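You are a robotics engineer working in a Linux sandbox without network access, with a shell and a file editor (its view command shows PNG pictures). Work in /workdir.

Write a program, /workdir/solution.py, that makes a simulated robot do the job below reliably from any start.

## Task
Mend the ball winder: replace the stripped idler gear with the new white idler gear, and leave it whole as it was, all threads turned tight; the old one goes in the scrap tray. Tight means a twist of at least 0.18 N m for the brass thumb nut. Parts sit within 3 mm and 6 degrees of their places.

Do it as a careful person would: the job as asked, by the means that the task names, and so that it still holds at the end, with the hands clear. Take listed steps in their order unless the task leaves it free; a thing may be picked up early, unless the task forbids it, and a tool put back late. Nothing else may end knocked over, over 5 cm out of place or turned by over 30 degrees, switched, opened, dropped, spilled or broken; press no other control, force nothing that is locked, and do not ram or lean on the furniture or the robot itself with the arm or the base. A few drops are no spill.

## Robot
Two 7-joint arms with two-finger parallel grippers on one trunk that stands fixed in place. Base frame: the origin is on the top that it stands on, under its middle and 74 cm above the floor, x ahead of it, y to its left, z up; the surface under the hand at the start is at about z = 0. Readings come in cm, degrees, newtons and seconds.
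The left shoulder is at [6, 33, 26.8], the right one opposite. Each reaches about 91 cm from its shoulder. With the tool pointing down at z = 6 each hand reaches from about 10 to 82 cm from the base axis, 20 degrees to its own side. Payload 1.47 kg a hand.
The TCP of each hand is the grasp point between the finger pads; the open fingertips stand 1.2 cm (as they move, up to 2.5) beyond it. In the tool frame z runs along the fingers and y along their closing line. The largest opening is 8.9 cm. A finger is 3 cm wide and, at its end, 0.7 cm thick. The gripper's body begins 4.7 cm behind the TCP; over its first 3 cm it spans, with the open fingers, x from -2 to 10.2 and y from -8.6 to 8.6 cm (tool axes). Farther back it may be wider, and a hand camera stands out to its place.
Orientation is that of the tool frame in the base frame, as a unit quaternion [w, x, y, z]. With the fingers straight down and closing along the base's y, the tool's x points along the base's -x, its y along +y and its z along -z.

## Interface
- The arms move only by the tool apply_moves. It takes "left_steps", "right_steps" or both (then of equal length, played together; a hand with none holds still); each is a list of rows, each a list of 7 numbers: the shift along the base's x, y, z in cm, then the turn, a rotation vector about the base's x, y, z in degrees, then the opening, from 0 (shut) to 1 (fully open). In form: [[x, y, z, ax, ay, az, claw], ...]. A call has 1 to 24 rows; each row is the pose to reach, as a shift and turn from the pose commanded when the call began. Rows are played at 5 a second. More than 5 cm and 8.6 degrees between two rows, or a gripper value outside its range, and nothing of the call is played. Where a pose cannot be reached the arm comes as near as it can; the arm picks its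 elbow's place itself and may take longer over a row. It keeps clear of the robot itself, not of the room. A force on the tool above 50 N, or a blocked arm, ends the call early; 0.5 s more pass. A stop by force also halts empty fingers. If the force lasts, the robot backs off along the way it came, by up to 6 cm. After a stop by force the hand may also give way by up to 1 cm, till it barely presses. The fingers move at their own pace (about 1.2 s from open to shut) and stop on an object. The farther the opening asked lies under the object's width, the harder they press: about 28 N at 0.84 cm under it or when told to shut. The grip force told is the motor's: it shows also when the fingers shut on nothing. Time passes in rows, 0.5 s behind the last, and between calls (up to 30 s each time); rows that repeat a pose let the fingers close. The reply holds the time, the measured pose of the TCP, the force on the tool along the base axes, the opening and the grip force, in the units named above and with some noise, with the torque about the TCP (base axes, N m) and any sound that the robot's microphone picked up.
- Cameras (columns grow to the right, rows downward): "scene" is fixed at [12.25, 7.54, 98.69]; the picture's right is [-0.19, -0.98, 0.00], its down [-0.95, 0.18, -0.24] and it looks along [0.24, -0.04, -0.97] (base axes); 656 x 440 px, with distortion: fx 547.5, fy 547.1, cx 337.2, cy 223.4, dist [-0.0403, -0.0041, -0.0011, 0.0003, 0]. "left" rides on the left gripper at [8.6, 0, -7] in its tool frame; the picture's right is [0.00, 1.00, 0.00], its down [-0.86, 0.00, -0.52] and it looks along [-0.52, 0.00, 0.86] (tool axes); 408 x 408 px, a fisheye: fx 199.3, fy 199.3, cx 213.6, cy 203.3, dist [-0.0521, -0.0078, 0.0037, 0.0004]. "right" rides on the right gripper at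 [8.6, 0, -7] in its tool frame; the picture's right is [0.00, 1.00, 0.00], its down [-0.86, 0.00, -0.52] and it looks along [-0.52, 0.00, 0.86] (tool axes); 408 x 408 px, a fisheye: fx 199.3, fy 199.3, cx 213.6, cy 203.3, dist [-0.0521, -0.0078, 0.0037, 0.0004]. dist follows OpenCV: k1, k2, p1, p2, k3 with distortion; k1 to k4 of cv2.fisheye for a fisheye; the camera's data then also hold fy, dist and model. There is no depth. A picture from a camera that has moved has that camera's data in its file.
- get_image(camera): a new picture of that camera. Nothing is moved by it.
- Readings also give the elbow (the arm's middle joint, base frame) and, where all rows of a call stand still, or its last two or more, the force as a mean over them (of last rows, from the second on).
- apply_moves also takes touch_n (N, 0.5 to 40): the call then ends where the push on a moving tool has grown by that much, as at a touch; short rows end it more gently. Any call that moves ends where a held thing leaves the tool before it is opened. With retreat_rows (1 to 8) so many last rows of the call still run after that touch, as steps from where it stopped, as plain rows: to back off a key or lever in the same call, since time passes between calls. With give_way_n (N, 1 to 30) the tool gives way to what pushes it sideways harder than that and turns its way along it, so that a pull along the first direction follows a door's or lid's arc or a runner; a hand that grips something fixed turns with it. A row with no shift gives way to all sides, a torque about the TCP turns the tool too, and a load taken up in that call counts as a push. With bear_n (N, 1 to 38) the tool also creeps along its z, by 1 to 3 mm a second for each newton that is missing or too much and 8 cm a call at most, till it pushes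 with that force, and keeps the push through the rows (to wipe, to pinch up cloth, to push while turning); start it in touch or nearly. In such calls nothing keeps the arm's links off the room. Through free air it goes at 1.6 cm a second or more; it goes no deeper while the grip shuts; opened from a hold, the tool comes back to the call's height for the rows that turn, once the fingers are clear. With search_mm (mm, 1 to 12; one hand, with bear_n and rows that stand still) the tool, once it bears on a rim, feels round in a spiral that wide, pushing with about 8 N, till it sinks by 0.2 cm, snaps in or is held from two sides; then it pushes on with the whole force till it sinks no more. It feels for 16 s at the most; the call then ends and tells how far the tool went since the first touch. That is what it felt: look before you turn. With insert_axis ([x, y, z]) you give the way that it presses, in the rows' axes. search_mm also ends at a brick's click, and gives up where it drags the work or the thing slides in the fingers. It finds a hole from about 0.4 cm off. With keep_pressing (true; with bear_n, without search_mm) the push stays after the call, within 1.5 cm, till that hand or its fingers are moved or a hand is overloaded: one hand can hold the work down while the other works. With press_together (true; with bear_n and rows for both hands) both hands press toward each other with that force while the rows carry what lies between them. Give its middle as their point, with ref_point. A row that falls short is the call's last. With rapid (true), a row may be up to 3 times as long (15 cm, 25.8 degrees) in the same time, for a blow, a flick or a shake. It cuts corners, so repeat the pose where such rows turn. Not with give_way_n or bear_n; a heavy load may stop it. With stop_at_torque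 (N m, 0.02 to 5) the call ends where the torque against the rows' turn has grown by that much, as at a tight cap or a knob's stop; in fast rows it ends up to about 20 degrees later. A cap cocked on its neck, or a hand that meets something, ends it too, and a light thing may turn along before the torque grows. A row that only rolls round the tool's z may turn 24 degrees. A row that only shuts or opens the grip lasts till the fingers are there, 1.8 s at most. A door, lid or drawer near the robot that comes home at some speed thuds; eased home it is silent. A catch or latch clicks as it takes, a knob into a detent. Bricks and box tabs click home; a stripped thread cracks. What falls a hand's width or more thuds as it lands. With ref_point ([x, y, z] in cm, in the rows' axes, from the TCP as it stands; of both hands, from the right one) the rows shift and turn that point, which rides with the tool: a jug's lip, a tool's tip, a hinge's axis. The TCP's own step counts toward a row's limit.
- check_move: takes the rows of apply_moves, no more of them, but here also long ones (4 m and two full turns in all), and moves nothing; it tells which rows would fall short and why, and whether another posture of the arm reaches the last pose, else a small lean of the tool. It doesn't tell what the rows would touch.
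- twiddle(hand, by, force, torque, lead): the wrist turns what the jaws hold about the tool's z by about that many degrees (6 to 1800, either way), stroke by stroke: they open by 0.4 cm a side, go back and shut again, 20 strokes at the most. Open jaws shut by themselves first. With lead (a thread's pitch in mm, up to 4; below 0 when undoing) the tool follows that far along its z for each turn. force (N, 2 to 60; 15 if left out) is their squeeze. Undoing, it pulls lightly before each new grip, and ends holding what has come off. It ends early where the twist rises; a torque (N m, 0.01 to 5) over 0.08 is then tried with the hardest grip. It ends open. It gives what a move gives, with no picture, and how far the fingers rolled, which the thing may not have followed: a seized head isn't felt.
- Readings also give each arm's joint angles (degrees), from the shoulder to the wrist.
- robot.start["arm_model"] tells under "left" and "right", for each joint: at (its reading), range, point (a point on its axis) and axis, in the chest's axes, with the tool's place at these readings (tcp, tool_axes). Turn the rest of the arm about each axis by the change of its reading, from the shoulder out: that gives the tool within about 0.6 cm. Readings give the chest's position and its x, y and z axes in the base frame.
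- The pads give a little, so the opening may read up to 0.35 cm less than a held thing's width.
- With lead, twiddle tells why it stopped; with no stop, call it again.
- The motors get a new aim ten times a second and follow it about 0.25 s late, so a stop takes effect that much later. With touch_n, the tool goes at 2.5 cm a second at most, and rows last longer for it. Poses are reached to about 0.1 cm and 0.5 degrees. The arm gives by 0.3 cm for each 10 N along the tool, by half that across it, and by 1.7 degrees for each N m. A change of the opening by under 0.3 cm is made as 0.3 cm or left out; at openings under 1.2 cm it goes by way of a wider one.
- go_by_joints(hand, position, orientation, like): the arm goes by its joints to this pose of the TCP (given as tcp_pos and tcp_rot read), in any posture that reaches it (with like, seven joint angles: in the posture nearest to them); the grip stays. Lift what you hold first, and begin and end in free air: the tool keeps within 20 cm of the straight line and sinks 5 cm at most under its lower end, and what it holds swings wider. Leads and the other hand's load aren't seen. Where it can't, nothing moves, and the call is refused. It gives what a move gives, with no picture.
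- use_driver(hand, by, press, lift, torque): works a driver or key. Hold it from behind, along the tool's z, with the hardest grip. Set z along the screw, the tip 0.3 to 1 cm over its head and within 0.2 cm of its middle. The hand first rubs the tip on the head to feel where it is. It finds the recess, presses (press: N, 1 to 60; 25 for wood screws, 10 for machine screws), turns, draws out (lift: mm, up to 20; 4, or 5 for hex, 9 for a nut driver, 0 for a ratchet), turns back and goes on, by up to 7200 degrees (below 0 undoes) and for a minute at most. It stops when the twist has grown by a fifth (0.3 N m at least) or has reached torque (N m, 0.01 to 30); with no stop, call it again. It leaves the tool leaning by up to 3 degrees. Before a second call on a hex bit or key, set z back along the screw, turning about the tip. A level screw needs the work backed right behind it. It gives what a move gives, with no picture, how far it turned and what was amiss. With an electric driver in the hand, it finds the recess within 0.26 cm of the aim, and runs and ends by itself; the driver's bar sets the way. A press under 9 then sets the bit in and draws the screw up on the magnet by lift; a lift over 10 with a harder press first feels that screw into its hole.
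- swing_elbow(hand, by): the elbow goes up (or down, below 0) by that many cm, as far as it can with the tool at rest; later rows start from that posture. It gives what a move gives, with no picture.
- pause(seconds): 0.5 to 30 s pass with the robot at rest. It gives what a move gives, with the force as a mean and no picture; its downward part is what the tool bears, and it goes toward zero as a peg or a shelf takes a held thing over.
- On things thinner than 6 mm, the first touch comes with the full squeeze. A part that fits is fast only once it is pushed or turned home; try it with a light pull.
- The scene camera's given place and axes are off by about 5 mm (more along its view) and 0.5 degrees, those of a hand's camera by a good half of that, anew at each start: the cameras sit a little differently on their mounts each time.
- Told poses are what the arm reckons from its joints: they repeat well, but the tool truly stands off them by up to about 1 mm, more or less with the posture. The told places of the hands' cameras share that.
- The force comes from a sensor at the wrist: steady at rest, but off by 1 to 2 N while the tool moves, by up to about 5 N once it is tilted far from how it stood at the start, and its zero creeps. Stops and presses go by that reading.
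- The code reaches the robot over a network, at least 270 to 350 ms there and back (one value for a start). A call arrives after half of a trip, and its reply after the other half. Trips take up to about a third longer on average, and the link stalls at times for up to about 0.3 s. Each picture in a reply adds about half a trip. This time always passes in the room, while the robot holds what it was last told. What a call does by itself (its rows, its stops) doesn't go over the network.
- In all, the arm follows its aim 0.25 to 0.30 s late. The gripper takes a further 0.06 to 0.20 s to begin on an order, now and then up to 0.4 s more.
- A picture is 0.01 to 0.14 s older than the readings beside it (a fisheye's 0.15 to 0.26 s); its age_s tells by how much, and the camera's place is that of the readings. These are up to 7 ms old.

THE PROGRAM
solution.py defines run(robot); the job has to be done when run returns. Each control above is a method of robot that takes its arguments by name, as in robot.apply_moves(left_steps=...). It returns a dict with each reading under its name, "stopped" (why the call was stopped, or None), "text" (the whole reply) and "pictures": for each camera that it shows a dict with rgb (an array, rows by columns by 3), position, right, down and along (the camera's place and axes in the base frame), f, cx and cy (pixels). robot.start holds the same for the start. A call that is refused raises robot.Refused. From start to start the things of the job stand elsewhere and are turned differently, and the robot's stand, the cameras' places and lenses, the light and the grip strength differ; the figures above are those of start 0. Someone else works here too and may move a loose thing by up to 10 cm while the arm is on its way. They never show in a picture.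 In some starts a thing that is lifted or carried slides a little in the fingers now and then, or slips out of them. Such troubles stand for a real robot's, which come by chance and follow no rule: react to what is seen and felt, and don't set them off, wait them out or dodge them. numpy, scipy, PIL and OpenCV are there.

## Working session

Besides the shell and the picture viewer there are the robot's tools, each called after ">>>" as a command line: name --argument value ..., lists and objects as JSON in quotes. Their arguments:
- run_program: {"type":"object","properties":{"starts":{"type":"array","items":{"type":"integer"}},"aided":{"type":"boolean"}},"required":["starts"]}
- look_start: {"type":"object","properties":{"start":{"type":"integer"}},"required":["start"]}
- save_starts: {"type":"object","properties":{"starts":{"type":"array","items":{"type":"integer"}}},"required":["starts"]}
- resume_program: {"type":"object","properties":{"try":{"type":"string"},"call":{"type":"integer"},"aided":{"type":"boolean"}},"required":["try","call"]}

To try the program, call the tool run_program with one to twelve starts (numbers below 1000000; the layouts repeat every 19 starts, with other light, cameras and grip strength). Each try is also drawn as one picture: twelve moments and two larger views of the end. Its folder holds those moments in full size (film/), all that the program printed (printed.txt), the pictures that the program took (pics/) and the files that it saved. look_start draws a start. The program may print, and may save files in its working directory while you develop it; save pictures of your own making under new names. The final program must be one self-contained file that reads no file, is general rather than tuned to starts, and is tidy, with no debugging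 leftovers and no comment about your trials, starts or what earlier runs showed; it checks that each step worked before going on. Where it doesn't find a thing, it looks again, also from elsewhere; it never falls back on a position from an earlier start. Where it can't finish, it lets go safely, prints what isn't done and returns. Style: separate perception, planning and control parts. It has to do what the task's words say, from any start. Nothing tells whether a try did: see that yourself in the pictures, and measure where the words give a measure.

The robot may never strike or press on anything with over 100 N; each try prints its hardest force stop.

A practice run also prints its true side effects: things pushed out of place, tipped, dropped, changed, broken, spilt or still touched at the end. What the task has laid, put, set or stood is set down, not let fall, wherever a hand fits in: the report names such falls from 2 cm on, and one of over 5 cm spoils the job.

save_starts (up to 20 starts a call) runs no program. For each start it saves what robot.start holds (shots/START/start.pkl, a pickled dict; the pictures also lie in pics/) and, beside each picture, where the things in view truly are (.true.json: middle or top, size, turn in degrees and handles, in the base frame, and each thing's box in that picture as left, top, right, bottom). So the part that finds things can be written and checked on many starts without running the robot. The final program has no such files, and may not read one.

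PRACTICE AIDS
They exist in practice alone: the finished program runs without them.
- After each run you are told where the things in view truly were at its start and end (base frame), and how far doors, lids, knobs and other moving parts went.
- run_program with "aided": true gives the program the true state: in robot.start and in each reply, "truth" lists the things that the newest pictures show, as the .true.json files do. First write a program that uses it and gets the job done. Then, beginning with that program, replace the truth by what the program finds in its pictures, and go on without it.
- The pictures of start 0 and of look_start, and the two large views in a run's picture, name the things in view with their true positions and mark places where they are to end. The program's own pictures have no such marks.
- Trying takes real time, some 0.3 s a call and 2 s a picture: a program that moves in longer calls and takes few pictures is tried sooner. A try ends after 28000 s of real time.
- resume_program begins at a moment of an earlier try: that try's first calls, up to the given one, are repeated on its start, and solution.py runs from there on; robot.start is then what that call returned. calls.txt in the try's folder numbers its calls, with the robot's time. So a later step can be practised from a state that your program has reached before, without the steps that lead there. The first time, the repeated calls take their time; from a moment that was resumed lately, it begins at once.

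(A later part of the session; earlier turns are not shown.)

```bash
            if not self.attempt(name, action, thing):
                print("Not done:", "; ".join(step[0] for step in steps[number:]))
                break
        else:
            print("The winder is mended.")
        if self.hand:
            self.attempt("clearing the hand", self.clear_hand, None)

    def attempt(self, name, action, thing):
        for _ in range(ATTEMPTS):
            try:
                action(*([thing] if thing else []))
                return True
            except (Setback, self.robot.Refused) as trouble:
                print(f"While {name}: {trouble}")
        return False

    def find_winder(self):
        """Finds the winder, chooses the hand for the work and moves the other one aside."""
        scene, right, left = self.scene, self.arms["right"], self.arms["left"]
        for arm, y in ((right, -35), (right, -10), (left, 35), (left, 15), (None, 0)):
            if scene.find_winder(self.wide_views):
                break
            if arm is None:
                raise Setback("the winder is nowhere to be seen")
            target = Pose([38, y, 34], downward(0))
            arm.move(target, turn=arm.turn_to(target))
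            self.wide_views.append(arm.view(Pose()))
        centre = scene.base.pose.p
        worker, idle = (right, left) if norm((centre - right.shoulder)[:2]) < 58 else (left, right)
        side = np.sign(idle.shoulder[1])
        y = side * max(side * idle.pose.p[1], side * centre[1] + 42)
        idle.move(Pose([32, y, 33], downward(180 + 30 * side)))
        self.hand = Hand(worker, scene)

    def survey(self):
        hand, pose = self.hand, self.scene.base.pose
        middle = min((90, -90), key=lambda turn: abs(wrap(pose.yaw + turn - hand.planner.bearing(pose.p))))
        views = [hand.look_at(pose.p, pose.yaw + turn) for turn in (0, middle, 180)]
        if not self.scene.survey(views, self.wide_views):
            self.scene.find_winder(views)
            raise Setback("the winder does not look as it should")

    def find(self, thing):
        scene = self.scene
        for view in self.wide_views:
            scene.judge_light(view)
        centre = scene.base.pose.p
        if thing.pose is not None or any(scene.search(thing, [view], centre, 45) for view in self.wide_views):
            centre = thing.pose.p
        self.hand.find(thing, centre, 25)

    def take(self, part):
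        """Gets the part into the hand, clear of its seat."""
        hand = self.hand
        if hand.held is part:
            return
        if not part.seated:
            part.pose = part.pose.upright().level_with(BOARD_TOP)
        hand.reach_for(part)
        if part.seated and part in self.scene.nuts:
            hand.unscrew(part)
        else:
            hand.close_on(part)
        hand.lift_out()

    def take_off(self, part):
        self.take(part)
        self.hand.park()

    def scrap(self, gear):
        hand = self.hand
        self.take(gear)
        hand.set_down(lambda: hand.planner.scrapping(gear, hand.grip))
        if not self.scene.confirm(self.scene.tray, hand.look()) or not self.scene.in_tray(gear):
            raise Setback("the stripped gear is not in the tray")

    def fit(self, part):
        hand, scene = self.hand, self.scene
        self.take(part)
        if part in scene.nuts:
            hand.thread_on(wrist=STROKE / 2)
            hand.screw_home()
        else:
            hand.thread_on()
            if part in (scene.crank, scene.cone):
                hand.snap_home()
            hand.seat()

    def clear_hand(self):
        hand = self.hand
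        if hand.held:
            hand.park()
        hand.move(hand.arm.pose.level_with(max(hand.arm.pose.p[2], 28)), pace=2.0)


def run(robot):
    Repair(robot).run()
E
cat > dev/wrap.py <<'E'


# ---- development wrapper ----
import pickle, time as _time
np.set_printoptions(suppress=True, precision=2, linewidth=250)
LOG = open('log.txt', 'w')
def log(*a): print(*a, file=LOG, flush=True)
class Proxy:
    def __init__(s, robot):
        s._r = robot; s.start = robot.start; s.Refused = robot.Refused; s.n = 0; s.last = robot.start; s.truth = None; s.job = None
    def __getattr__(s, name):
        def call(**kw):
            r = getattr(s._r, name)(**kw); s.n += 1
            if name == 'get_image':
                d = dict(r); d['read'] = {k: v for k, v in s.last.items() if k != 'pictures'}
                if s.job:
                    sc = s.job.scene; d['mount'] = (sc.mount.p, sc.mount.R)
                    d['belief'] = {t.name: (t.pose.p, t.pose.R, getattr(t, 'seated', None)) for t in (sc.board, *sc.things()) if t.pose is not None}
                pickle.dump(d, open(f'p{s.n:04d}.pkl', 'wb')); s.truth = r.get('truth'); log(f'#{s.n} picture')
                return r
            if 'clock' not in r: log(f'#{s.n} {name}', r['text'][:300]); return r
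            s.last = r; side = kw.get('hand') or ('left' if 'left_steps' in kw else 'right')
            R = Rotation.from_quat(np.roll(r[side+'_tcp_rot'], -1)).as_matrix()
            keys = ('clock','left_','right_','chest','left joints','right joints','stops so far')
            extra = ' | '.join(l[:170] for l in r['text'].split('\n') if not l.startswith(keys))
            rows = kw.get(side+'_steps'); o = {k: v for k, v in kw.items() if 'steps' not in k}
            log(f"#{s.n} t={r['clock']:.0f} {len(rows) if rows else name} {np.array(rows[-1]) if rows else ''} {o or ''} p={np.array(r[side+'_tcp_pos'])} h={heading(R[:,0]):.1f} tl={R[:2,2]*57.3} F={np.array(r[side+'_force'])} T={r[side+'_wrist_torque'][2]:.2f} o={r[side+'_opening']} j7={r[side+'_joint angles'][6]:.0f} {extra}")
            return r
        return call
NAMES = {'cone':'winding cone','crank':'winder crank','cover':'gear cover','stripped gear':'stripped idler gear','white gear':'white idler gear','winder':'ball winder base','scrap tray':'scrap tray'}
def vs_truth(thing):
    if not PROXY.truth or thing.pose is None: return ''
    T = [t for t in PROXY.truth if t['name'] == NAMES.get(thing.name, 'brass thumb nut') and 'centre' in t]
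    if not T: return 'no truth'
    mid = {'cone':[0,0,4.35],'crank':[-1.4,0,2.4],'cover':[0,0,.8],'winder':[0,0,3.05],'scrap tray':[0,0,1]}.get(thing.name, [0,0,1.05 if 'gear' in thing.name else .8])
    c = thing.pose(mid); t = min(T, key=lambda t: norm(c-t['centre']))
    dy = wrap(thing.pose.yaw - t['yaw'] - (90 if thing.name == 'crank' else 0), min(thing.period, 180)) if thing.period else 0
    return f"err={c-t['centre']} dyaw={dy:.1f} tilt={thing.pose.tilt:.1f}/{t.get('tilt')}"
def trace(cls, name, thing=None):
    fn = getattr(cls, name)
    def wrapped(self, *a, **k):
        t0 = _time.process_time(); r = fn(self, *a, **k); th = thing(self, *a)
        if name == 'slide_in_hand':
            old = th.pose; log('   slide', r.p-old.p, rotation_vector(r.R@old.R.T)); th.pose = r
        log(f'   {name} {th.name} -> {r if not isinstance(r, Pose) else ""} {th.pose.p if th.pose else None} {vs_truth(th)} cpu={_time.process_time()-t0:.1f}'); return r
    setattr(cls, name, wrapped)
for _n in ('confirm', 'search', 'slide_in_hand'): trace(Scene, _n, lambda s, t, *a: t)
for _n in ('follow_winder', 'survey', 'find_winder'): trace(Scene, _n, lambda s, *a: s.base)
_em, _cm, _settle = edge_match, colour_match, Scene.settle
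LAST = {}
def edge_match(*a): LAST['e'] = _em(*a); return LAST['e']
def colour_match(*a): LAST['c'] = _cm(*a); return LAST['c']
def settle(self, thing, pose, views, *a, **k):
    r = _settle(self, thing, pose, views, *a, **k); log(f"      settle {thing.name} {r[0].p} e={LAST['e'][0]:.2f}/{LAST['e'][1]} c={LAST['c']:.2f} s={r[1]:.2f} moved={norm(r[0].p-pose.p):.2f}"); return r
Scene.settle = settle
_fw = Scene.follow_winder
def follow_winder(self, *a): r = _fw(self, *a); log(f"      winder e={LAST['e'][0]:.2f}/{LAST['e'][1]}"); return r
Scene.follow_winder = follow_winder
_attempt = Repair.attempt
def attempt(self, name, action, thing):
    def act(*a):
        log(f'== {name}')
        try: return action(*a)
        except Setback as e: log(f'!! SETBACK {e}'); raise
    return _attempt(self, name, act, thing)
Repair.attempt = attempt
def run(robot):
    global PROXY
    PROXY = Proxy(robot); job = Repair(PROXY); PROXY.job = job
    job.run(); print('time', PROXY.last['clock'], 'calls', PROXY.n)
E
cat > dev/build.sh <<'E'
#!/bin/bash
cd /workdir
if [ "$1" = final ]; then cat src/*.py > solution.py; else cat src/*.py dev/wrap.py "$@" > solution.py; fi
python3 -m py_compile solution.py && wc -l solution.py
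E
chmod +x dev/build.sh; dev/build.sh
cat > dev/t1.py <<'E'
exec(open('/workdir/dev/lib.py').read())
class R: pass
for i in range(19):
    r=R(); r.start=pickle.load(open(f'shots/{i}/start.pkl','rb')); job=Repair(r); sc=job.scene; t=time.time()
    tr=json.load(open(glob.glob(f'shots/{i}/pics/*right.true.json')[0])); tr=tr if isinstance(tr,list) else [x for x in tr.values() if isinstance(x,list)][0]; tb=true_bodies(tr)
    ok=sc.find_winder(job.wide_views); sc.put_winder(tb['ball winder base'].pose); sc.crank.seat=sc.crank.seat.upright(-90); sc.put_winder(sc.base.pose)
    sc.board.pose=align([Body(BOARD,sc.base.pose)],job.wide_views,sc.bodies(),[span(12,.4),span(9,.3),[0],[0],[0],[0]])
    for v in job.wide_views: sc.judge_light(v)
    out=[]
    for th,n in ((sc.new_gear,'white idler gear'),(sc.tray,'scrap tray')):
        f=any(sc.search(th,[v],sc.base.pose.p,45) for v in job.wide_views); out.append((f,round(norm(th.pose.p-tb[n].pose.p),1) if f else None)); th.pose=tb[n].pose
    pl=Planner(sc,job.arms['right'].shoulder); spots=[]
    for p in (sc.cone,sc.crank,*sc.nuts,sc.cover):
        tool=pl.grasp(p); grip=tool.inverse()@p.pose; p.seated=False; q=pl.parking(p,grip,p.pose.p); p.pose=q@grip; spots.append(tuple(int(round(x)) for x in (p.pose.p-sc.base.pose.p)[:2])+((round(p.pose.yaw-sc.seat_of(p).yaw),) if abs(p.pose.yaw-sc.seat_of(p).yaw)>1 else ()))
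    print(i,ok,sc.base.pose.p[:2],(sc.board.pose.p-sc.base.pose.p)[:2],out,'gear',(sc.new_gear.pose.p-sc.base.pose.p)[:2],spots,round(pl.grasp(sc.new_gear).yaw),round(time.time()-t,1),round(job.arms['right'].wrist),round(job.arms['left'].wrist))
E
python3 dev/t1.py
```

```text
1493 solution.py
0 True [35.5 12. ] [ 3.6 -0.3] [(True, 0.4), (True, 0.2)] gear [  4.  -17.3] [(-9, -15), (-8, 14), (-10, 7), (-10, -7), (11, 0)] 90 3.3 142 -158
1 True [ 35.5 -28. ] [ 3.6 -0.6] [(True, 0.6), (True, 0.5)] gear [  4.  -20.2] [(-9, -15), (-8, 14), (0, 17), (11, -17), (11, 0)] 90 3.6 -143 -132
2 True [35.5 12. ] [3.6 0.3] [(True, 0.3), (True, 0.3)] gear [  1.4 -21. ] [(-9, 15), (-8, -14), (-10, 2), (6, -16), (11, 0)] 90 3.9 150 -144
3 True [ 35.5 -23. ] [2.8 0. ] [(True, 0.3), (True, 0.3)] gear [ 9.8 -6.1] [(-9, -15), (-9, 4), (0, 17), (9, -14), (11, 11)] 90 4.0 -150 -136
4 True [ 35.5 -28. ] [2.8 0.3] [(True, 0.5), (True, 0.6)] gear [  6.9 -15.6] [(-10, -13), (-9, 4), (0, 17), (2, -21), (11, 1)] 90 3.8 -141 -131
5 True [35.5 12. ] [ 2.8 -0.3] [(True, 0.5), (True, 0.7)] gear [ 9.8 -3. ] [(11, -11), (-9, 4), (-6, 16), (-1, -17), (-10, -15)] 90 4.1 138 -147
6 True [35.5 12. ] [3.2 0.6] [(True, 0.4), (True, 0.5)] gear [  4. -20.] [(-10, -13), (-8, 14), (-10, 7), (-10, -5), (11, 0)] 90 3.8 141 -133
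7 True [35.5 12. ] [3.6 0. ] [(True, 0.2), (True, 0.1)] gear [ 8.7 -3.9] [(10, -13), (-8, 14), (10, 7), (-2, -17), (-10, -15)] 135 3.8 143 -159
8 True [35.5 12. ] [ 3.2 -0.3] [(True, 0.2), (True, 0.3)] gear [  2.2 -20. ] [(-10, -13), (-8, 14), (-10, 7), (-10, -5), (11, 0)] 90 3.7 141 -158
9 True [ 30.5 -33. ] [3.2 0. ] [(True, 0.1), (True, 0.0)] gear [  4.2 -16.5] [(-9, -15), (-8, 14), (0, 17), (12, -17), (11, 0)] 90 3.6 -140 -138
10 True [ 30.5 -33. ] [ 2.8 -0.3] [(True, 0.2), (True, 0.1)] gear [  7.8 -17.7] [(-9, -15), (-8, 14), (0, 17), (7, 16), (11, -1)] 90 3.4 -146 -136
11 True [35.5 12. ] [3.2 0.6] [(True, 0.2), (True, 0.7)] gear [  5.8 -18.3] [(-10, -13), (-8, 14), (-10, 7), (-10, -5), (11, 0)] 90 3.9 141 -137
12 True [ 35.5 -28. ] [ 3.2 -0.6] [(True, 0.4), (True, 0.5)] gear [ -2.4 -17.5] [(-10, 13), (7, 17), (-4, 18), (6, -16), (11, 0)] 90 3.7 -146 -129
13 True [ 35.5 -23. ] [2.8 0.3] [(True, 0.3), (True, 0.5)] gear [ 8.5 -9.2] [(-2, -18), (-9, 4), (0, 17), (10, -16), (11, 8)] 15 3.9 -143 -138
14 True [ 35.5 -28. ] [ 2.8 -0.6] [(True, 0.6), (True, 0.6)] gear [8.8 2.1] [(11, -6), (8, 16), (-2, 19), (-1, -17), (-10, 15)] 150 4.1 -149 -138
15 True [ 35.5 -33. ] [3.2 0.6] [(True, 0.2), (True, 0.0)] gear [  6.7 -17.2] [(-10, -13), (-8, 14), (0, 17), (-10, -26), (11, 0)] 90 4.0 -141 -130
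16 True [35.5 12. ] [2.8 0. ] [(True, 0.3), (True, 0.1)] gear [  6.7 -16.5] [(-10, -13), (-9, 4), (-6, 16), (-10, -5), (11, 0)] 90 3.7 146 -138
17 True [35.5 12. ] [ 2.4 -0.3] [(True, 0.6), (True, 0.6)] gear [  8.2 -20.6] [(-11, -5), (-9, 7), (-6, 16), (0, -17), (11, 0)] 90 3.5 142 154
18 True [30.5  7. ] [4.4 0.6] [(True, 0.6), (True, 0.7)] gear [ 8.8 -6.4] [(11, -14), (-7, 17), (0, 17), (-1, -17), (11, 11)] 150 3.8 141 -134
```

```bash
cd /workdir; wc -l src/*.py; grep -c "^def align" src/*.py
```

```text
  109 src/00_head.py
  122 src/10_shapes.py
   76 src/15_parts.py
  110 src/20_view.py
  116 src/25_fit.py
   76 src/30_find.py
  161 src/35_scene.py
  150 src/50_plan.py
   93 src/60_arm.py
  410 src/70_job.py
 1423 total
src/00_head.py:0
src/10_shapes.py:0
src/15_parts.py:0
src/20_view.py:0
src/25_fit.py:1
src/30_find.py:0
src/35_scene.py:0
src/50_plan.py:0
src/60_arm.py:0
src/70_job.py:0
```

>>> run_program --starts '[19,20,22,24]' --aided true

```text
start 19: the program ran to its end; ended at 458 s after 261 calls; force stops 0; side effects: none; picture: runs/014_start19/film.png
truly, at the start (base frame, cm): drive gear middle [35.5, 16.2, 4.2], turned -90.0 degrees; cone pinion middle [35.5, 7.8, 4.2], turned -90.0 degrees; white idler gear middle [39.5, -5.3, 2.0], turned -89.0 degrees; gear cover middle [35.5, 12.0, 4.6], turned -90.0 degrees; brass thumb nut middle [35.5, 22.2, 6.2], turned -90.0 degrees; brass thumb nut middle [35.5, 1.8, 6.2], turned -90.0 degrees; winder crank middle [34.1, 16.2, 8.1], turned -90.0 degrees; winding cone middle [35.5, 7.8, 10.1], turned -90.0 degrees; stripped idler gear middle [35.5, 11.0, 3.7], turned -90.0 degrees; scrap tray top [44.5, -18.0, 1.3], turned -90.0 degrees; scrap tray middle [44.5, -18.0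, 1.9], turned -90.0 degrees; ball winder base middle [35.5, 12.0, 4.0], turned -90.0 degrees; brown project board middle [38.5, 12.0, 0.5], turned -90.0 degrees; winder leaflet middle [67.5, 12.0, 13.3], turned -90.0 degrees
truly, at the end (base frame, cm): drive gear middle [35.4, 16.2, 4.2], turned -90.0 degrees; cone pinion middle [35.4, 7.8, 4.2], turned -90.0 degrees; white idler gear middle [24.4, 11.0, 2.0], turned -82.0 degrees; gear cover middle [46.4, 11.9, 1.7], turned -91.0 degrees; brass thumb nut middle [25.4, 20.2, 1.7], turned 9.0 degrees; brass thumb nut middle [25.4, 3.0, 1.7], turned 14.0 degrees; winder crank middle [26.2, 27.0, 3.3], turned -89.0 degrees; winding cone middle [26.5, -3.9, 5.3], turned -90.0 degrees; stripped idler gear middle [44.5, -18.0, 2.4], turned -90.0 degrees; scrap tray top [44.5, -18.0, 1.3], turned -90.0 degrees; ball winder base middle [35.4, 12.0, 4.0], turned -90.0 degrees; brown project board middle [38.5, 12.0, 0.5], turned -90.0 degrees; yellow jumper middle [36.2, 73.6, 2.8], its own corners (two of the hem, then the upper outer ends) [[45.9, 72.3, 1.0], [27.7, 64.6, 0.8], [31.6, 72.0, 0.8], [35.7, 79.0, 0.9]], the middle of its top edge [37.7, 66.8, 0.6], 20% lying open; canvas basket middle [36.0, 73.4, 3.5], turned -90.0 degrees; scrap tray middle [44.5, -18.0, 1.9], turned -90.0 degrees
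While fitting the white gear: the winder is not where it stood
While fitting the white gear: the winder is not where it stood
While fitting the white gear: the winder is not where it stood
While fitting the white gear: the winder is not where it stood
While fitting the white gear: the winder is not where it stood
Not done: fitting the white gear; fitting the cover; fitting the nut at the crank; fitting the nut at the cone; fitting the crank; fitting the cone
time 458.0 calls 261

start 20: the program ran to its end; ended at 496 s after 267 calls; force stops 0; side effects: none; picture: runs/014_start20/film.png
truly, at the start (base frame, cm): drive gear middle [35.5, -23.8, 4.2], turned -90.0 degrees; cone pinion middle [35.5, -32.2, 4.2], turned -90.0 degrees; white idler gear middle [39.5, -48.2, 2.0], turned 156.0 degrees; gear cover middle [35.5, -28.0, 4.6], turned -90.0 degrees; brass thumb nut middle [35.5, -17.8, 6.2], turned -90.0 degrees; brass thumb nut middle [35.5, -38.2, 6.2], turned -90.0 degrees; winder crank middle [34.1, -23.8, 8.1], turned -90.0 degrees; winding cone middle [35.5, -32.2, 10.1], turned -90.0 degrees; stripped idler gear middle [35.5, -29.0, 3.7], turned -90.0 degrees; scrap tray top [44.5, -58.0, 1.3], turned -90.0 degrees; scrap tray middle [44.5, -58.0, 1.9], turned -90.0 degrees; ball winder base middle [35.5, -28.0, 4.0], turned -90.0 degrees; brown project board middle [38.5, -28.0, 0.5], turned -90.0 degrees; winder leaflet middle [67.5, -28.0, 13.3], turned -90.0 degrees
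truly, at the end (base frame, cm): drive gear middle [35.4, -23.8, 4.2], turned -90.0 degrees; cone pinion middle [35.4, -32.2, 4.2], turned -90.0 degrees; white idler gear middle [24.6, -23.1, 2.0], turned 156.0 degrees; gear cover middle [46.5, -27.9, 1.7], turned -89.0 degrees; brass thumb nut middle [35.6, -12.0, 1.7], turned 55.0 degrees; brass thumb nut middle [45.6, -45.0, 1.7], turned 84.0 degrees; winder crank middle [26.2, -14.0, 3.3], turned -90.0 degrees; winding cone middle [26.5, -44.0, 5.3], turned -90.0 degrees; stripped idler gear middle [44.6, -58.0, 2.4], turned -90.0 degrees; scrap tray top [44.5, -58.0, 1.3], turned -90.0 degrees; ball winder base middle [35.4, -28.0, 4.0], turned -90.0 degrees; brown project board middle [38.5, -28.0, 0.5], turned -90.0 degrees; yellow jumper middle [36.2, 33.6, 2.8], its own corners (two of the hem, then the upper outer ends) [[45.9, 32.3, 1.0], [27.7, 24.6, 0.8], [31.6, 32.0, 0.8], [35.7, 39.0, 0.9]], the middle of its top edge [37.7, 26.8, 0.6], 20% lying open; canvas basket middle [36.0, 33.4, 3.5], turned -90.0 degrees
While fitting the white gear: the winder is not where it stood
While fitting the white gear: the winder is not where it stood
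While fitting the white gear: the winder is not where it stood
While fitting the white gear: the winder is not where it stood
While fitting the white gear: the winder is not where it stood
Not done: fitting the white gear; fitting the cover; fitting the nut at the crank; fitting the nut at the cone; fitting the crank; fitting the cone
time 496.0 calls 267

start 22: the program ran to its end; ended at 518 s after 288 calls; force stops 0; side effects: none; picture: runs/014_start22/film.png
truly, at the start (base frame, cm): drive gear middle [35.5, -18.8, 4.2], turned -90.0 degrees; cone pinion middle [35.5, -27.2, 4.2], turned -90.0 degrees; white idler gear middle [45.3, -29.1, 2.0], turned 121.0 degrees; gear cover middle [35.5, -23.0, 4.6], turned -90.0 degrees; brass thumb nut middle [35.5, -12.8, 6.2], turned -90.0 degrees; brass thumb nut middle [35.5, -33.2, 6.2], turned -90.0 degrees; winder crank middle [34.1, -18.8, 8.1], turned -90.0 degrees; winding cone middle [35.5, -27.2, 10.1], turned -90.0 degrees; stripped idler gear middle [35.5, -24.0, 3.7], turned -90.0 degrees; scrap tray top [40.8, -46.0, 1.3], turned 176.0 degrees; scrap tray middle [40.8, -46.0, 1.9], turned 176.0 degrees; ball winder base middle [35.5, -23.0, 4.0], turned -90.0 degrees; brown project board middle [38.5, -23.0, 0.5], turned -90.0 degrees; winder leaflet middle [68.4, -25.4, 13.3], turned -90.0 degrees
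truly, at the end (base frame, cm): drive gear middle [35.6, -18.9, 4.2], turned -90.0 degrees; cone pinion middle [35.6, -27.3, 4.2], turned -90.0 degrees; white idler gear middle [35.6, -24.0, 3.7], turned 121.0 degrees; gear cover middle [24.8, -0.9, 1.7], turned -90.0 degrees; brass thumb nut middle [45.5, -13.1, 1.7], turned 20.0 degrees; brass thumb nut middle [45.6, -35.0, 1.7], turned 22.0 degrees; winder crank middle [40.1, -6.0, 3.3], turned -89.0 degrees; winding cone middle [26.5, -39.0, 5.3], turned -90.0 degrees; stripped idler gear middle [40.8, -46.0, 2.4], turned -90.0 degrees; scrap tray top [40.8, -46.0, 1.3], turned 176.0 degrees; ball winder base middle [35.6, -23.1, 4.0], turned -90.0 degrees; yellow jumper middle [36.2, 38.6, 2.8], its own corners (two of the hem, then the upper outer ends) [[45.9, 37.3, 1.0], [27.7, 29.6, 0.8], [31.6, 37.0, 0.8], [35.7, 44.0, 0.9]], the middle of its top edge [37.7, 31.8, 0.6], 20% lying open; canvas basket middle [36.0, 38.4, 3.5], turned -90.0 degrees; brown project board middle [38.5, -23.0, 0.5], turned -90.0 degrees
While fitting the cover: the winder is not where it stood
While fitting the cover: the winder is not where it stood
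While fitting the cover: the winder is not where it stood
While fitting the cover: the winder is not where it stood
While fitting the cover: the winder is not where it stood
Not done: fitting the cover; fitting the nut at the crank; fitting the nut at the cone; fitting the crank; fitting the cone
time 518.1 calls 288

start 24: the program ran to its end; ended at 455 s after 213 calls; force stops 0; side effects: none; picture: runs/014_start24/film.png
truly, at the start (base frame, cm): drive gear middle [35.5, 16.2, 4.2], turned -90.0 degrees; cone pinion middle [35.5, 7.8, 4.2], turned -90.0 degrees; white idler gear middle [45.3, 9.0, 2.0], turned -95.0 degrees; gear cover middle [35.5, 12.0, 4.6], turned -90.0 degrees; brass thumb nut middle [35.5, 22.2, 6.2], turned -90.0 degrees; brass thumb nut middle [35.5, 1.8, 6.2], turned -90.0 degrees; winder crank middle [34.1, 16.2, 8.1], turned -90.0 degrees; winding cone middle [35.5, 7.8, 10.1], turned -90.0 degrees; stripped idler gear middle [35.5, 11.0, 3.7], turned -90.0 degrees; scrap tray top [44.5, -18.0, 1.3], turned -90.0 degrees; scrap tray middle [44.5, -18.0, 1.9], turned -90.0 degrees; ball winder base middle [35.5, 12.0, 4.0], turned -90.0 degrees; brown project board middle [38.5, 12.0, 0.5], turned -90.0 degrees; winder leaflet middle [68.0, 7.1, 13.3], turned -90.0 degrees
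truly, at the end (base frame, cm): drive gear middle [35.5, 16.2, 4.2], turned -90.0 degrees; cone pinion middle [35.5, 7.8, 4.2], turned -90.0 degrees; white idler gear middle [45.3, 9.0, 2.0], turned -95.0 degrees; gear cover middle [35.5, 12.0, 4.6], turned -90.0 degrees; brass thumb nut middle [34.1, 21.0, 6.6], turned 123.0 degrees; brass thumb nut middle [35.5, 1.8, 6.2], turned -90.0 degrees; winder crank middle [26.2, -1.9, 3.3], turned -90.0 degrees; winding cone middle [46.5, 0.9, 5.3], turned -90.0 degrees; stripped idler gear middle [35.5, 11.0, 3.7], turned -90.0 degrees; scrap tray top [44.5, -18.0, 1.3], turned -90.0 degrees; ball winder base middle [35.5, 12.0, 4.0], turned -90.0 degrees; brown project board middle [38.5, 12.0, 0.5], turned -90.0 degrees; yellow jumper middle [36.2, 73.6, 2.8], its own corners (two of the hem, then the upper outer ends) [[45.8, 72.3, 1.0], [27.7, 64.6, 0.8], [31.6, 72.0, 0.8], [35.7, 79.1, 0.9]], the middle of its top edge [37.6, 66.8, 0.6], 20% lying open; canvas basket middle [36.0, 73.4, 3.5], turned -90.0 degrees; winder leaflet middle [68.0, 7.1, 13.3], turned -90.0 degrees; scrap tray middle [44.5, -18.0, 1.9], turned -90.0 degrees
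While taking off the nut at the crank: the nut at the crank slipped out of the fingers
While taking off the nut at the crank: the hand cannot reach its aim
While taking off the nut at the crank: the hand cannot reach its aim
While taking off the nut at the crank: the hand cannot reach its aim
While taking off the nut at the crank: the hand cannot reach its aim
Not done: taking off the nut at the crank; taking off the nut at the cone; taking off the cover; scrapping the stripped gear; fitting the white gear; fitting the cover; fitting the nut at the crank; fitting the nut at the cone; fitting the crank; fitting the cone
time 454.6 calls 213
```

```bash
cd /workdir; grep -E "^(==|!!|  )" runs/014_start19/log.txt | grep -v "settle" | cut -c1-150 | head -120
```

```text
== finding the winder
   find_winder winder -> True [35.6 12.   0.9]  cpu=0.7
== measuring the winder
   survey winder -> True [35.35 11.98  0.9 ] err=[-0.15 -0.02 -0.05] dyaw=-0.1 tilt=0.0/0 cpu=2.1
== finding the white gear
   search white gear -> True [39.11 -5.6   0.9 ] err=[-0.39 -0.3  -0.05] dyaw=0.0 tilt=0.0/0 cpu=0.5
   search white gear -> True [39.29 -5.18  0.9 ] err=[-0.21  0.12 -0.05] dyaw=0.0 tilt=0.0/0 cpu=0.3
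== finding the tray
   search scrap tray -> True [ 43.98 -17.92   0.9 ] err=[-0.52  0.08  0.  ] dyaw=-0.1 tilt=0.0/0 cpu=1.3
   search scrap tray -> True [ 44.31 -17.95   0.9 ] err=[-0.19  0.05  0.  ] dyaw=-0.1 tilt=0.0/0 cpu=0.8
== taking off the cone
   follow_winder winder -> True [35.31 12.    0.9 ] err=[-0.19 -0.   -0.05] dyaw=-0.0 tilt=0.0/0 cpu=0.2
      winder e=0.83/831
   follow_winder winder -> True [35.37 12.01  0.9 ] err=[-0.13  0.01 -0.05] dyaw=-0.2 tilt=0.0/0 cpu=0.1
      winder e=0.80/845
   slide [-0.02  0.03  0.02] [-0.  0.  0.]
   slide_in_hand cone ->  [26.34 -3.95  3.92] err=[-0.15  0.05 -0.03] dyaw=0.0 tilt=0.1/1 cpu=0.0
   confirm cone -> True [26.32 -3.9   0.9 ] err=[-0.18 -0.   -0.05] dyaw=0.0 tilt=0.0/0 cpu=0.0
== taking off the crank
   follow_winder winder -> True [35.36 11.99  0.9 ] err=[-0.14 -0.01 -0.05] dyaw=-0.2 tilt=0.0/0 cpu=0.2
      winder e=0.72/1117
   follow_winder winder -> True [35.37 11.97  0.9 ] err=[-0.13 -0.03 -0.05] dyaw=-0.2 tilt=0.0/0 cpu=0.2
      winder e=0.73/1063
   slide [-0.01  0.01  0.  ] [ 0.   -0.   -0.34]
   slide_in_hand crank ->  [27.4  26.91  3.95] err=[-0.1   0.03 -0.05] dyaw=-0.8 tilt=0.0/0 cpu=0.1
   confirm crank -> True [27.52 27.06  0.9 ] err=[-0.08  0.05 -0.  ] dyaw=-0.7 tilt=0.0/0 cpu=0.2
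== taking off the nut at the crank
   follow_winder winder -> True [35.32 12.01  0.9 ] err=[-0.18  0.01 -0.05] dyaw=-0.3 tilt=0.0/0 cpu=0.2
      winder e=0.84/1004
   follow_winder winder -> True [35.29 12.01  0.9 ] err=[-0.21  0.01 -0.05] dyaw=-0.2 tilt=0.0/0 cpu=0.2
      winder e=0.78/689
   slide [-0.07  0.   -0.1 ] [ 0. -0.  0.]
   slide_in_hand nut at the crank ->  [25.29 20.05  3.89] err=[-0.11 -0.15 -0.11] dyaw=0.0 tilt=0.2/0 cpu=0.0
   confirm nut at the crank -> True [25.29 20.19  0.9 ] err=[-0.11 -0.01 -0.  ] dyaw=0.0 tilt=0.0/0 cpu=0.0
== taking off the nut at the cone
   follow_winder winder -> True [35.33 12.06  0.9 ] err=[-0.17  0.06 -0.05] dyaw=-0.1 tilt=0.0/0 cpu=0.2
      winder e=0.73/835
   follow_winder winder -> True [35.35 12.01  0.9 ] err=[-0.15  0.01 -0.05] dyaw=-0.0 tilt=0.0/0 cpu=0.2
      winder e=0.68/670
   slide [-0.05  0.    0.11] [0. 0. 0.]
   slide_in_hand nut at the cone ->  [25.17  3.08  4.09] err=[-0.04  0.08  0.09] dyaw=0.0 tilt=0.3/0 cpu=0.0
   confirm nut at the cone -> True [25.24  2.96  0.9 ] err=[-0.16 -0.04  0.  ] dyaw=0.0 tilt=0.0/0 cpu=0.0
== taking off the cover
   follow_winder winder -> True [35.27 12.01  0.9 ] err=[-0.13  0.01 -0.05] dyaw=-0.4 tilt=0.0/0 cpu=0.2
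      winder e=0.70/1081
   search nut at the crank -> False [25.29 20.19  0.9 ] err=[-0.11 -0.01 -0.  ] dyaw=0.0 tilt=0.0/0 cpu=0.1
   follow_winder winder -> True [35.28 12.01  0.9 ] err=[-0.12  0.01 -0.05] dyaw=-0.2 tilt=0.1/0 cpu=0.2
      winder e=0.63/997
   slide [-0.07  0.02  0.02] [-0.62  0.    0.29]
   slide_in_hand cover ->  [46.18 12.02  3.98] err=[-0.12  0.03 -0.02] dyaw=0.1 tilt=0.6/1 cpu=0.1
   confirm cover -> True [46.26 11.94  0.9 ] err=[-0.14  0.04 -0.  ] dyaw=0.2 tilt=0.2/0 cpu=0.3
== scrapping the stripped gear
   follow_winder winder -> True [35.3  12.05  0.9 ] err=[-0.1   0.05 -0.05] dyaw=-0.3 tilt=0.2/0 cpu=0.2
      winder e=0.81/688
   search nut at the crank -> False [25.29 20.19  0.9 ] err=[-0.11 -0.01 -0.  ] dyaw=0.0 tilt=0.0/0 cpu=0.1
   follow_winder winder -> True [35.23 12.    0.9 ] err=[-0.17  0.   -0.05] dyaw=-0.2 tilt=0.5/0 cpu=0.1
      winder e=0.67/621
   slide [ 0.02  0.01 -0.02] [-0.  0. -0.]
   slide_in_hand stripped gear ->  [ 44.3  -17.91   4.27] err=[-0.2  -0.   -0.08] dyaw=0.0 tilt=0.2/0 cpu=0.0
   confirm stripped gear -> True [ 44.29 -17.98   1.3 ] err=[-0.21  0.02 -0.05] dyaw=0.0 tilt=0.0/0 cpu=0.0
   confirm scrap tray -> True [ 44.34 -18.03   0.9 ] err=[-0.16 -0.03  0.  ] dyaw=-0.0 tilt=0.0/0 cpu=0.1
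== fitting the white gear
   confirm white gear -> True [39.34 -5.29  0.9 ] err=[-0.16  0.01 -0.05] dyaw=0.0 tilt=0.0/0 cpu=0.0
   confirm white gear -> True [39.36 -5.26  0.9 ] err=[-0.14  0.04 -0.05] dyaw=0.0 tilt=0.0/0 cpu=0.0
   confirm white gear -> True [39.17 -5.22  0.9 ] err=[-0.13  0.08 -0.05] dyaw=0.0 tilt=0.0/0 cpu=0.0
   slide [-0.01  0.01 -0.02] [-0.  0.  0.]
   slide_in_hand white gear ->  [35.31 10.99  7.93] err=[-0.1  -0.01 -0.02] dyaw=0.0 tilt=0.4/0 cpu=0.0
   follow_winder winder -> True [35.31 12.07  0.9 ] err=[-0.09  0.07 -0.05] dyaw=-0.4 tilt=1.4/0 cpu=0.2
      winder e=0.71/469
   slide [0.01 0.01 0.1 ] [-0.  0. -0.]
   slide_in_hand white gear ->  [35.26 11.1   5.48] err=[-0.14  0.1   0.03] dyaw=0.0 tilt=0.2/0 cpu=0.0
   follow_winder winder -> False [35.31 12.07  0.9 ] err=[-0.09  0.07 -0.05] dyaw=-0.4 tilt=1.4/0 cpu=0.2
      winder e=0.43/449
!! SETBACK the winder is not where it stood
== fitting the white gear
   slide [0.03 0.   0.03] [-0.  0.  0.]
   slide_in_hand white gear ->  [35.35 11.11  6.71] err=[-0.15  0.11  0.06] dyaw=0.0 tilt=0.2/0 cpu=0.0
   follow_winder winder -> False [35.31 12.07  0.9 ] err=[-0.09  0.07 -0.05] dyaw=-0.4 tilt=1.4/0 cpu=0.2
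      winder e=0.32/436
!! SETBACK the winder is not where it stood
== fitting the white gear
   slide [ 0.01  0.   -0.01] [ 0. -0.  0.]
   slide_in_hand white gear ->  [35.24 11.08  6.59] err=[-0.15  0.08  0.04] dyaw=0.0 tilt=0.2/0 cpu=0.0
   follow_winder winder -> False [35.31 12.07  0.9 ] err=[-0.09  0.07 -0.05] dyaw=-0.4 tilt=1.4/0 cpu=0.2
      winder e=0.33/437
!! SETBACK the winder is not where it stood
== fitting the white gear
   slide [-0.    0.   -0.02] [ 0. -0. -0.]
   slide_in_hand white gear ->  [35.4  11.08  6.58] err=[-0.11  0.08  0.03] dyaw=0.0 tilt=0.4/0 cpu=0.0
   follow_winder winder -> False [35.31 12.07  0.9 ] err=[-0.09  0.07 -0.05] dyaw=-0.4 tilt=1.4/0 cpu=0.2
      winder e=0.32/436
!! SETBACK the winder is not where it stood
== fitting the white gear
   slide [-0.07  0.   -0.13] [ 0.  0. -0.]
   slide_in_hand white gear ->  [35.23 11.02  6.53] err=[-0.06  0.02 -0.02] dyaw=0.0 tilt=0.2/0 cpu=0.0
   follow_winder winder -> False [35.31 12.07  0.9 ] err=[-0.09  0.07 -0.05] dyaw=-0.4 tilt=1.4/0 cpu=0.2
      winder e=0.32/441
!! SETBACK the winder is not where it stood
== clearing the hand
   slide [-0.    0.    0.16] [ 0. -0.  0.]
   slide_in_hand white gear ->  [24.29 11.25  4.09] err=[-0.11  0.15  0.14] dyaw=0.0 tilt=0.2/0 cpu=0.0
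   confirm white gear -> True [24.27 11.07  0.9 ] err=[-0.13  0.07 -0.05] dyaw=0.0 tilt=0.0/0 cpu=0.0
```

```bash
cd /workdir; grep -n -B12 -A28 "slipped out" runs/014_start24/log.txt | cut -c1-290 | head -70
```

```text
154-#98 t=193 11 [  0.     0.     0.07   1.27   1.07 262.89   0.  ]  p=[35.46 22.32  8.85] h=-160.0 tl=[ 0.21 -0.54] F=[-2.5 -3.3  1.6] T=-0.04 o=2.49 j7=-122 
155-#99 t=195 7 [0.  0.  0.7 0.  0.  0.  0. ] {'touch_n': 4} p=[35.47 22.32  8.85] h=-160.1 tl=[ 0.1  -0.56] F=[-1.1 -1.  -0.6] T=-0.04 o=2.49 j7=-122 stopped in row 5 (right hand): the force on the tool changed by as much as was asked; the commanded pose now lies on the row's line, as far
156-#100 t=196 1 [-0.01  0.    0.    0.02 -0.11  0.11  0.  ]  p=[35.47 22.33  8.85] h=-160.0 tl=[ 0.12 -0.68] F=[-1.9 -3.2  0.8] T=-0.04 o=2.49 j7=-122 
157-#101 t=197 2 [0.   0.   0.   0.   0.   0.   0.41]  p=[35.5  22.43  8.82] h=-160.0 tl=[ 0.01 -0.7 ] F=[ 0.2 -0.1  0.2] T=0.00 o=3.6 j7=-122 
158-#102 t=200 11 [  -0.      0.      0.      0.03   -3.2  -262.88    0.41]  p=[35.54 22.4   8.84] h=-63.2 tl=[-0.36 -0.59] F=[ 0.  -0.1  0.2] T=-0.01 o=3.6 j7=120 
159-#103 t=202 1 [-0.06 -0.01 -0.15  0.59 -0.36  0.    0.41]  p=[35.42 22.42  8.7 ] h=-62.9 tl=[ 0. -0.] F=[ 0.2 -0.1  0.4] T=0.00 o=3.6 j7=120 
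160-#104 t=204 2 [0. 0. 0. 0. 0. 0. 0.]  p=[35.41 22.4   8.71] h=-62.9 tl=[-0.06 -0.1 ] F=[-0.9 -1.   0.6] T=-0.01 o=2.55 j7=120 
161-#105 t=207 11 [  0.     0.     0.07   0.27   0.45 262.9    0.  ]  p=[35.53 22.35  8.74] h=-160.0 tl=[ 0.04 -0.23] F=[ 2.3 -0.7  0.2] T=0.00 o=2.55 j7=-122 
162-#106 t=209 7 [0.  0.  0.7 0.  0.  0.  0. ] {'touch_n': 4} p=[35.42 22.35  9.44] h=-160.1 tl=[ 0.04 -0.23] F=[ 0.1  0.  -0.2] T=-0.01 o=2.55 j7=-122 
163-#107 t=212 10 [0.  0.  2.8 0.  0.  0.  0. ] {'touch_n': 13.0} p=[35.43 22.4  12.29] h=-160.1 tl=[ 0.04 -0.23] F=[ 0.2 -0.2  0.2] T=-0.01 o=2.55 j7=-122 
164-#108 t=214 14 [  -4.96    5.86   -1.92   -0.      0.   -110.      0.  ]  p=[35.33 22.46 12.22] h=-161.9 tl=[ 0.04 -0.23] F=[ 0.  -0.3  0. ] T=0.00 o=0.0 j7=-120 stopped in row 1 (right hand): the held thing left the tool; the commanded pose is now the measured one
165-#109 t=215 4 [0. 0. 0. 0. 0. 0. 0.]  p=[35.33 22.46 12.22] h=-161.9 tl=[ 0.04 -0.23] F=[ 0.1 -0.1  0.3] T=0.00 o=0.0 j7=-120 
166:!! SETBACK the nut at the crank slipped out of the fingers
167-== taking off the nut at the crank
168-#110 t=219 14 [   0.06    0.04   -0.22    0.19   -0.19 -108.14    0.46]  p=[35.46 22.48 11.98] h=89.9 tl=[-0.16 -0.16] F=[ 0.  -0.1  0.3] T=0.00 o=4.08 j7=-20 
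169-#111 picture
170-      settle nut at the crank [34.92 22.96  0.9 ] e=0.65/35 c=0.00 s=0.00 moved=0.65
171-   confirm nut at the crank -> False [35.39 22.5   0.9 ] err=[ 1.29  1.5  -4.9 ] dyaw=0.0 tilt=0.0/90 cpu=0.0
172-   search nut at the crank -> False [35.39 22.5   0.9 ] err=[ 1.29  1.5  -4.9 ] dyaw=0.0 tilt=0.0/90 cpu=0.1
173-#112 t=221 2 [-0.07  0.02  6.52  0.16 -0.16  0.    0.46]  p=[35.34 22.52 18.43] h=90.2 tl=[-0.08  0.24] F=[ 0.2 -0.2 -0.4] T=0.00 o=4.08 j7=-22 
174-#113 picture
175-   search nut at the crank -> False [35.39 22.5   0.9 ] err=[ 1.29  1.5  -4.9 ] dyaw=0.0 tilt=0.0/90 cpu=0.1
176-#114 t=227 20 [   0.04   -0.02    0.06   -0.16    0.27 -156.73    0.46]  p=[35.36 22.51 18.59] h=-66.9 tl=[-0.32 -0.06] F=[ 0.  -0.3  0.1] T=0.00 o=4.08 j7=127 
177-#115 t=228 3 [  0.01  -0.     0.01   0.03   0.02 -23.51   0.46]  p=[35.33 22.51 18.51] h=-90.2 tl=[-0.4   0.24] F=[ 0.1 -0.2  0.2] T=-0.01 o=4.08 j7=149 
178-#116 picture
179-   search nut at the crank -> False [35.39 22.5   0.9 ] err=[ 1.29  1.5  -4.9 ] dyaw=0.0 tilt=0.0/90 cpu=0.1
180-#117 t=234 20 [  0.09 -29.84  -0.01   0.42  -0.39 156.59   0.46]  p=[35.46 -7.38 18.55] h=66.3 tl=[0.03 0.16] F=[ 0.   0.  -0.1] T=-0.01 o=4.08 j7=-23 
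181-#118 t=235 3 [ 0.01 -4.48 -0.    0.04  0.05 23.49  0.46]  p=[ 35.39 -11.83  18.54] h=90.0 tl=[-0.41  0.08] F=[ 0.  -0.2 -0.2] T=-0.01 o=4.08 j7=-50 
182-#119 picture
183-      settle nut at the crank [26.56 -2.53  0.9 ] e=0.30/22 c=0.00 s=0.00 moved=1.13
184-   search nut at the crank -> False [35.39 22.5   0.9 ] err=[ 1.29  1.5  -4.9 ] dyaw=0.0 tilt=0.0/90 cpu=0.1
185-#120 t=241 20 [   0.04    0.02   -0.03   -0.5    -0.   -156.59    0.46]  p=[ 35.51 -11.82  18.51] h=-67.0 tl=[-0.06 -0.1 ] F=[ 0.1 -0.2  0.2] T=-0.01 o=4.08 j7=101 
186-#121 t=242 3 [  0.01   0.    -0.01  -0.     0.05 -23.49   0.46]  p=[ 35.5  -11.8   18.49] h=-90.3 tl=[-0.16  0.  ] F=[ 0.2 -0.2  0.1] T=0.00 o=4.08 j7=124 
187-#122 picture
188-   search nut at the crank -> False [35.39 22.5   0.9 ] err=[ 1.29  1.5  -4.9 ] dyaw=0.0 tilt=0.0/90 cpu=0.1
189-#123 t=248 20 [ -0.03  20.86   0.01   0.19  -0.04 156.74   0.46]  p=[35.45  9.09 18.54] h=66.4 tl=[ 0.06 -0.1 ] F=[ 0.2 -0.3  0.3] T=-0.01 o=4.08 j7=-9 
190-#124 t=250 3 [-0.    3.13  0.    0.    0.02 23.51  0.46]  p=[35.54 12.18 18.57] h=90.1 tl=[ 0.08 -0.08] F=[ 0.1 -0.1  0.3] T=-0.01 o=4.08 j7=-30 
191-#125 picture
192-      settle nut at the crank [35.46 -2.84  0.9 ] e=1.00/4 c=0.00 s=0.00 moved=0.30
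193-   search nut at the crank -> False [35.39 22.5   0.9 ] err=[ 1.29  1.5  -4.9 ] dyaw=0.0 tilt=0.0/90 cpu=0.1
194-#126 t=255 20 [  -0.07    0.01   -0.06    0.12   -0.08 -156.66    0.46]  p=[35.45 12.18 18.5 ] h=-66.7 tl=[-0.03 -0.25] F=[ 0.  -0.2  0.2] T=0.01 o=4.08 j7=124 
```

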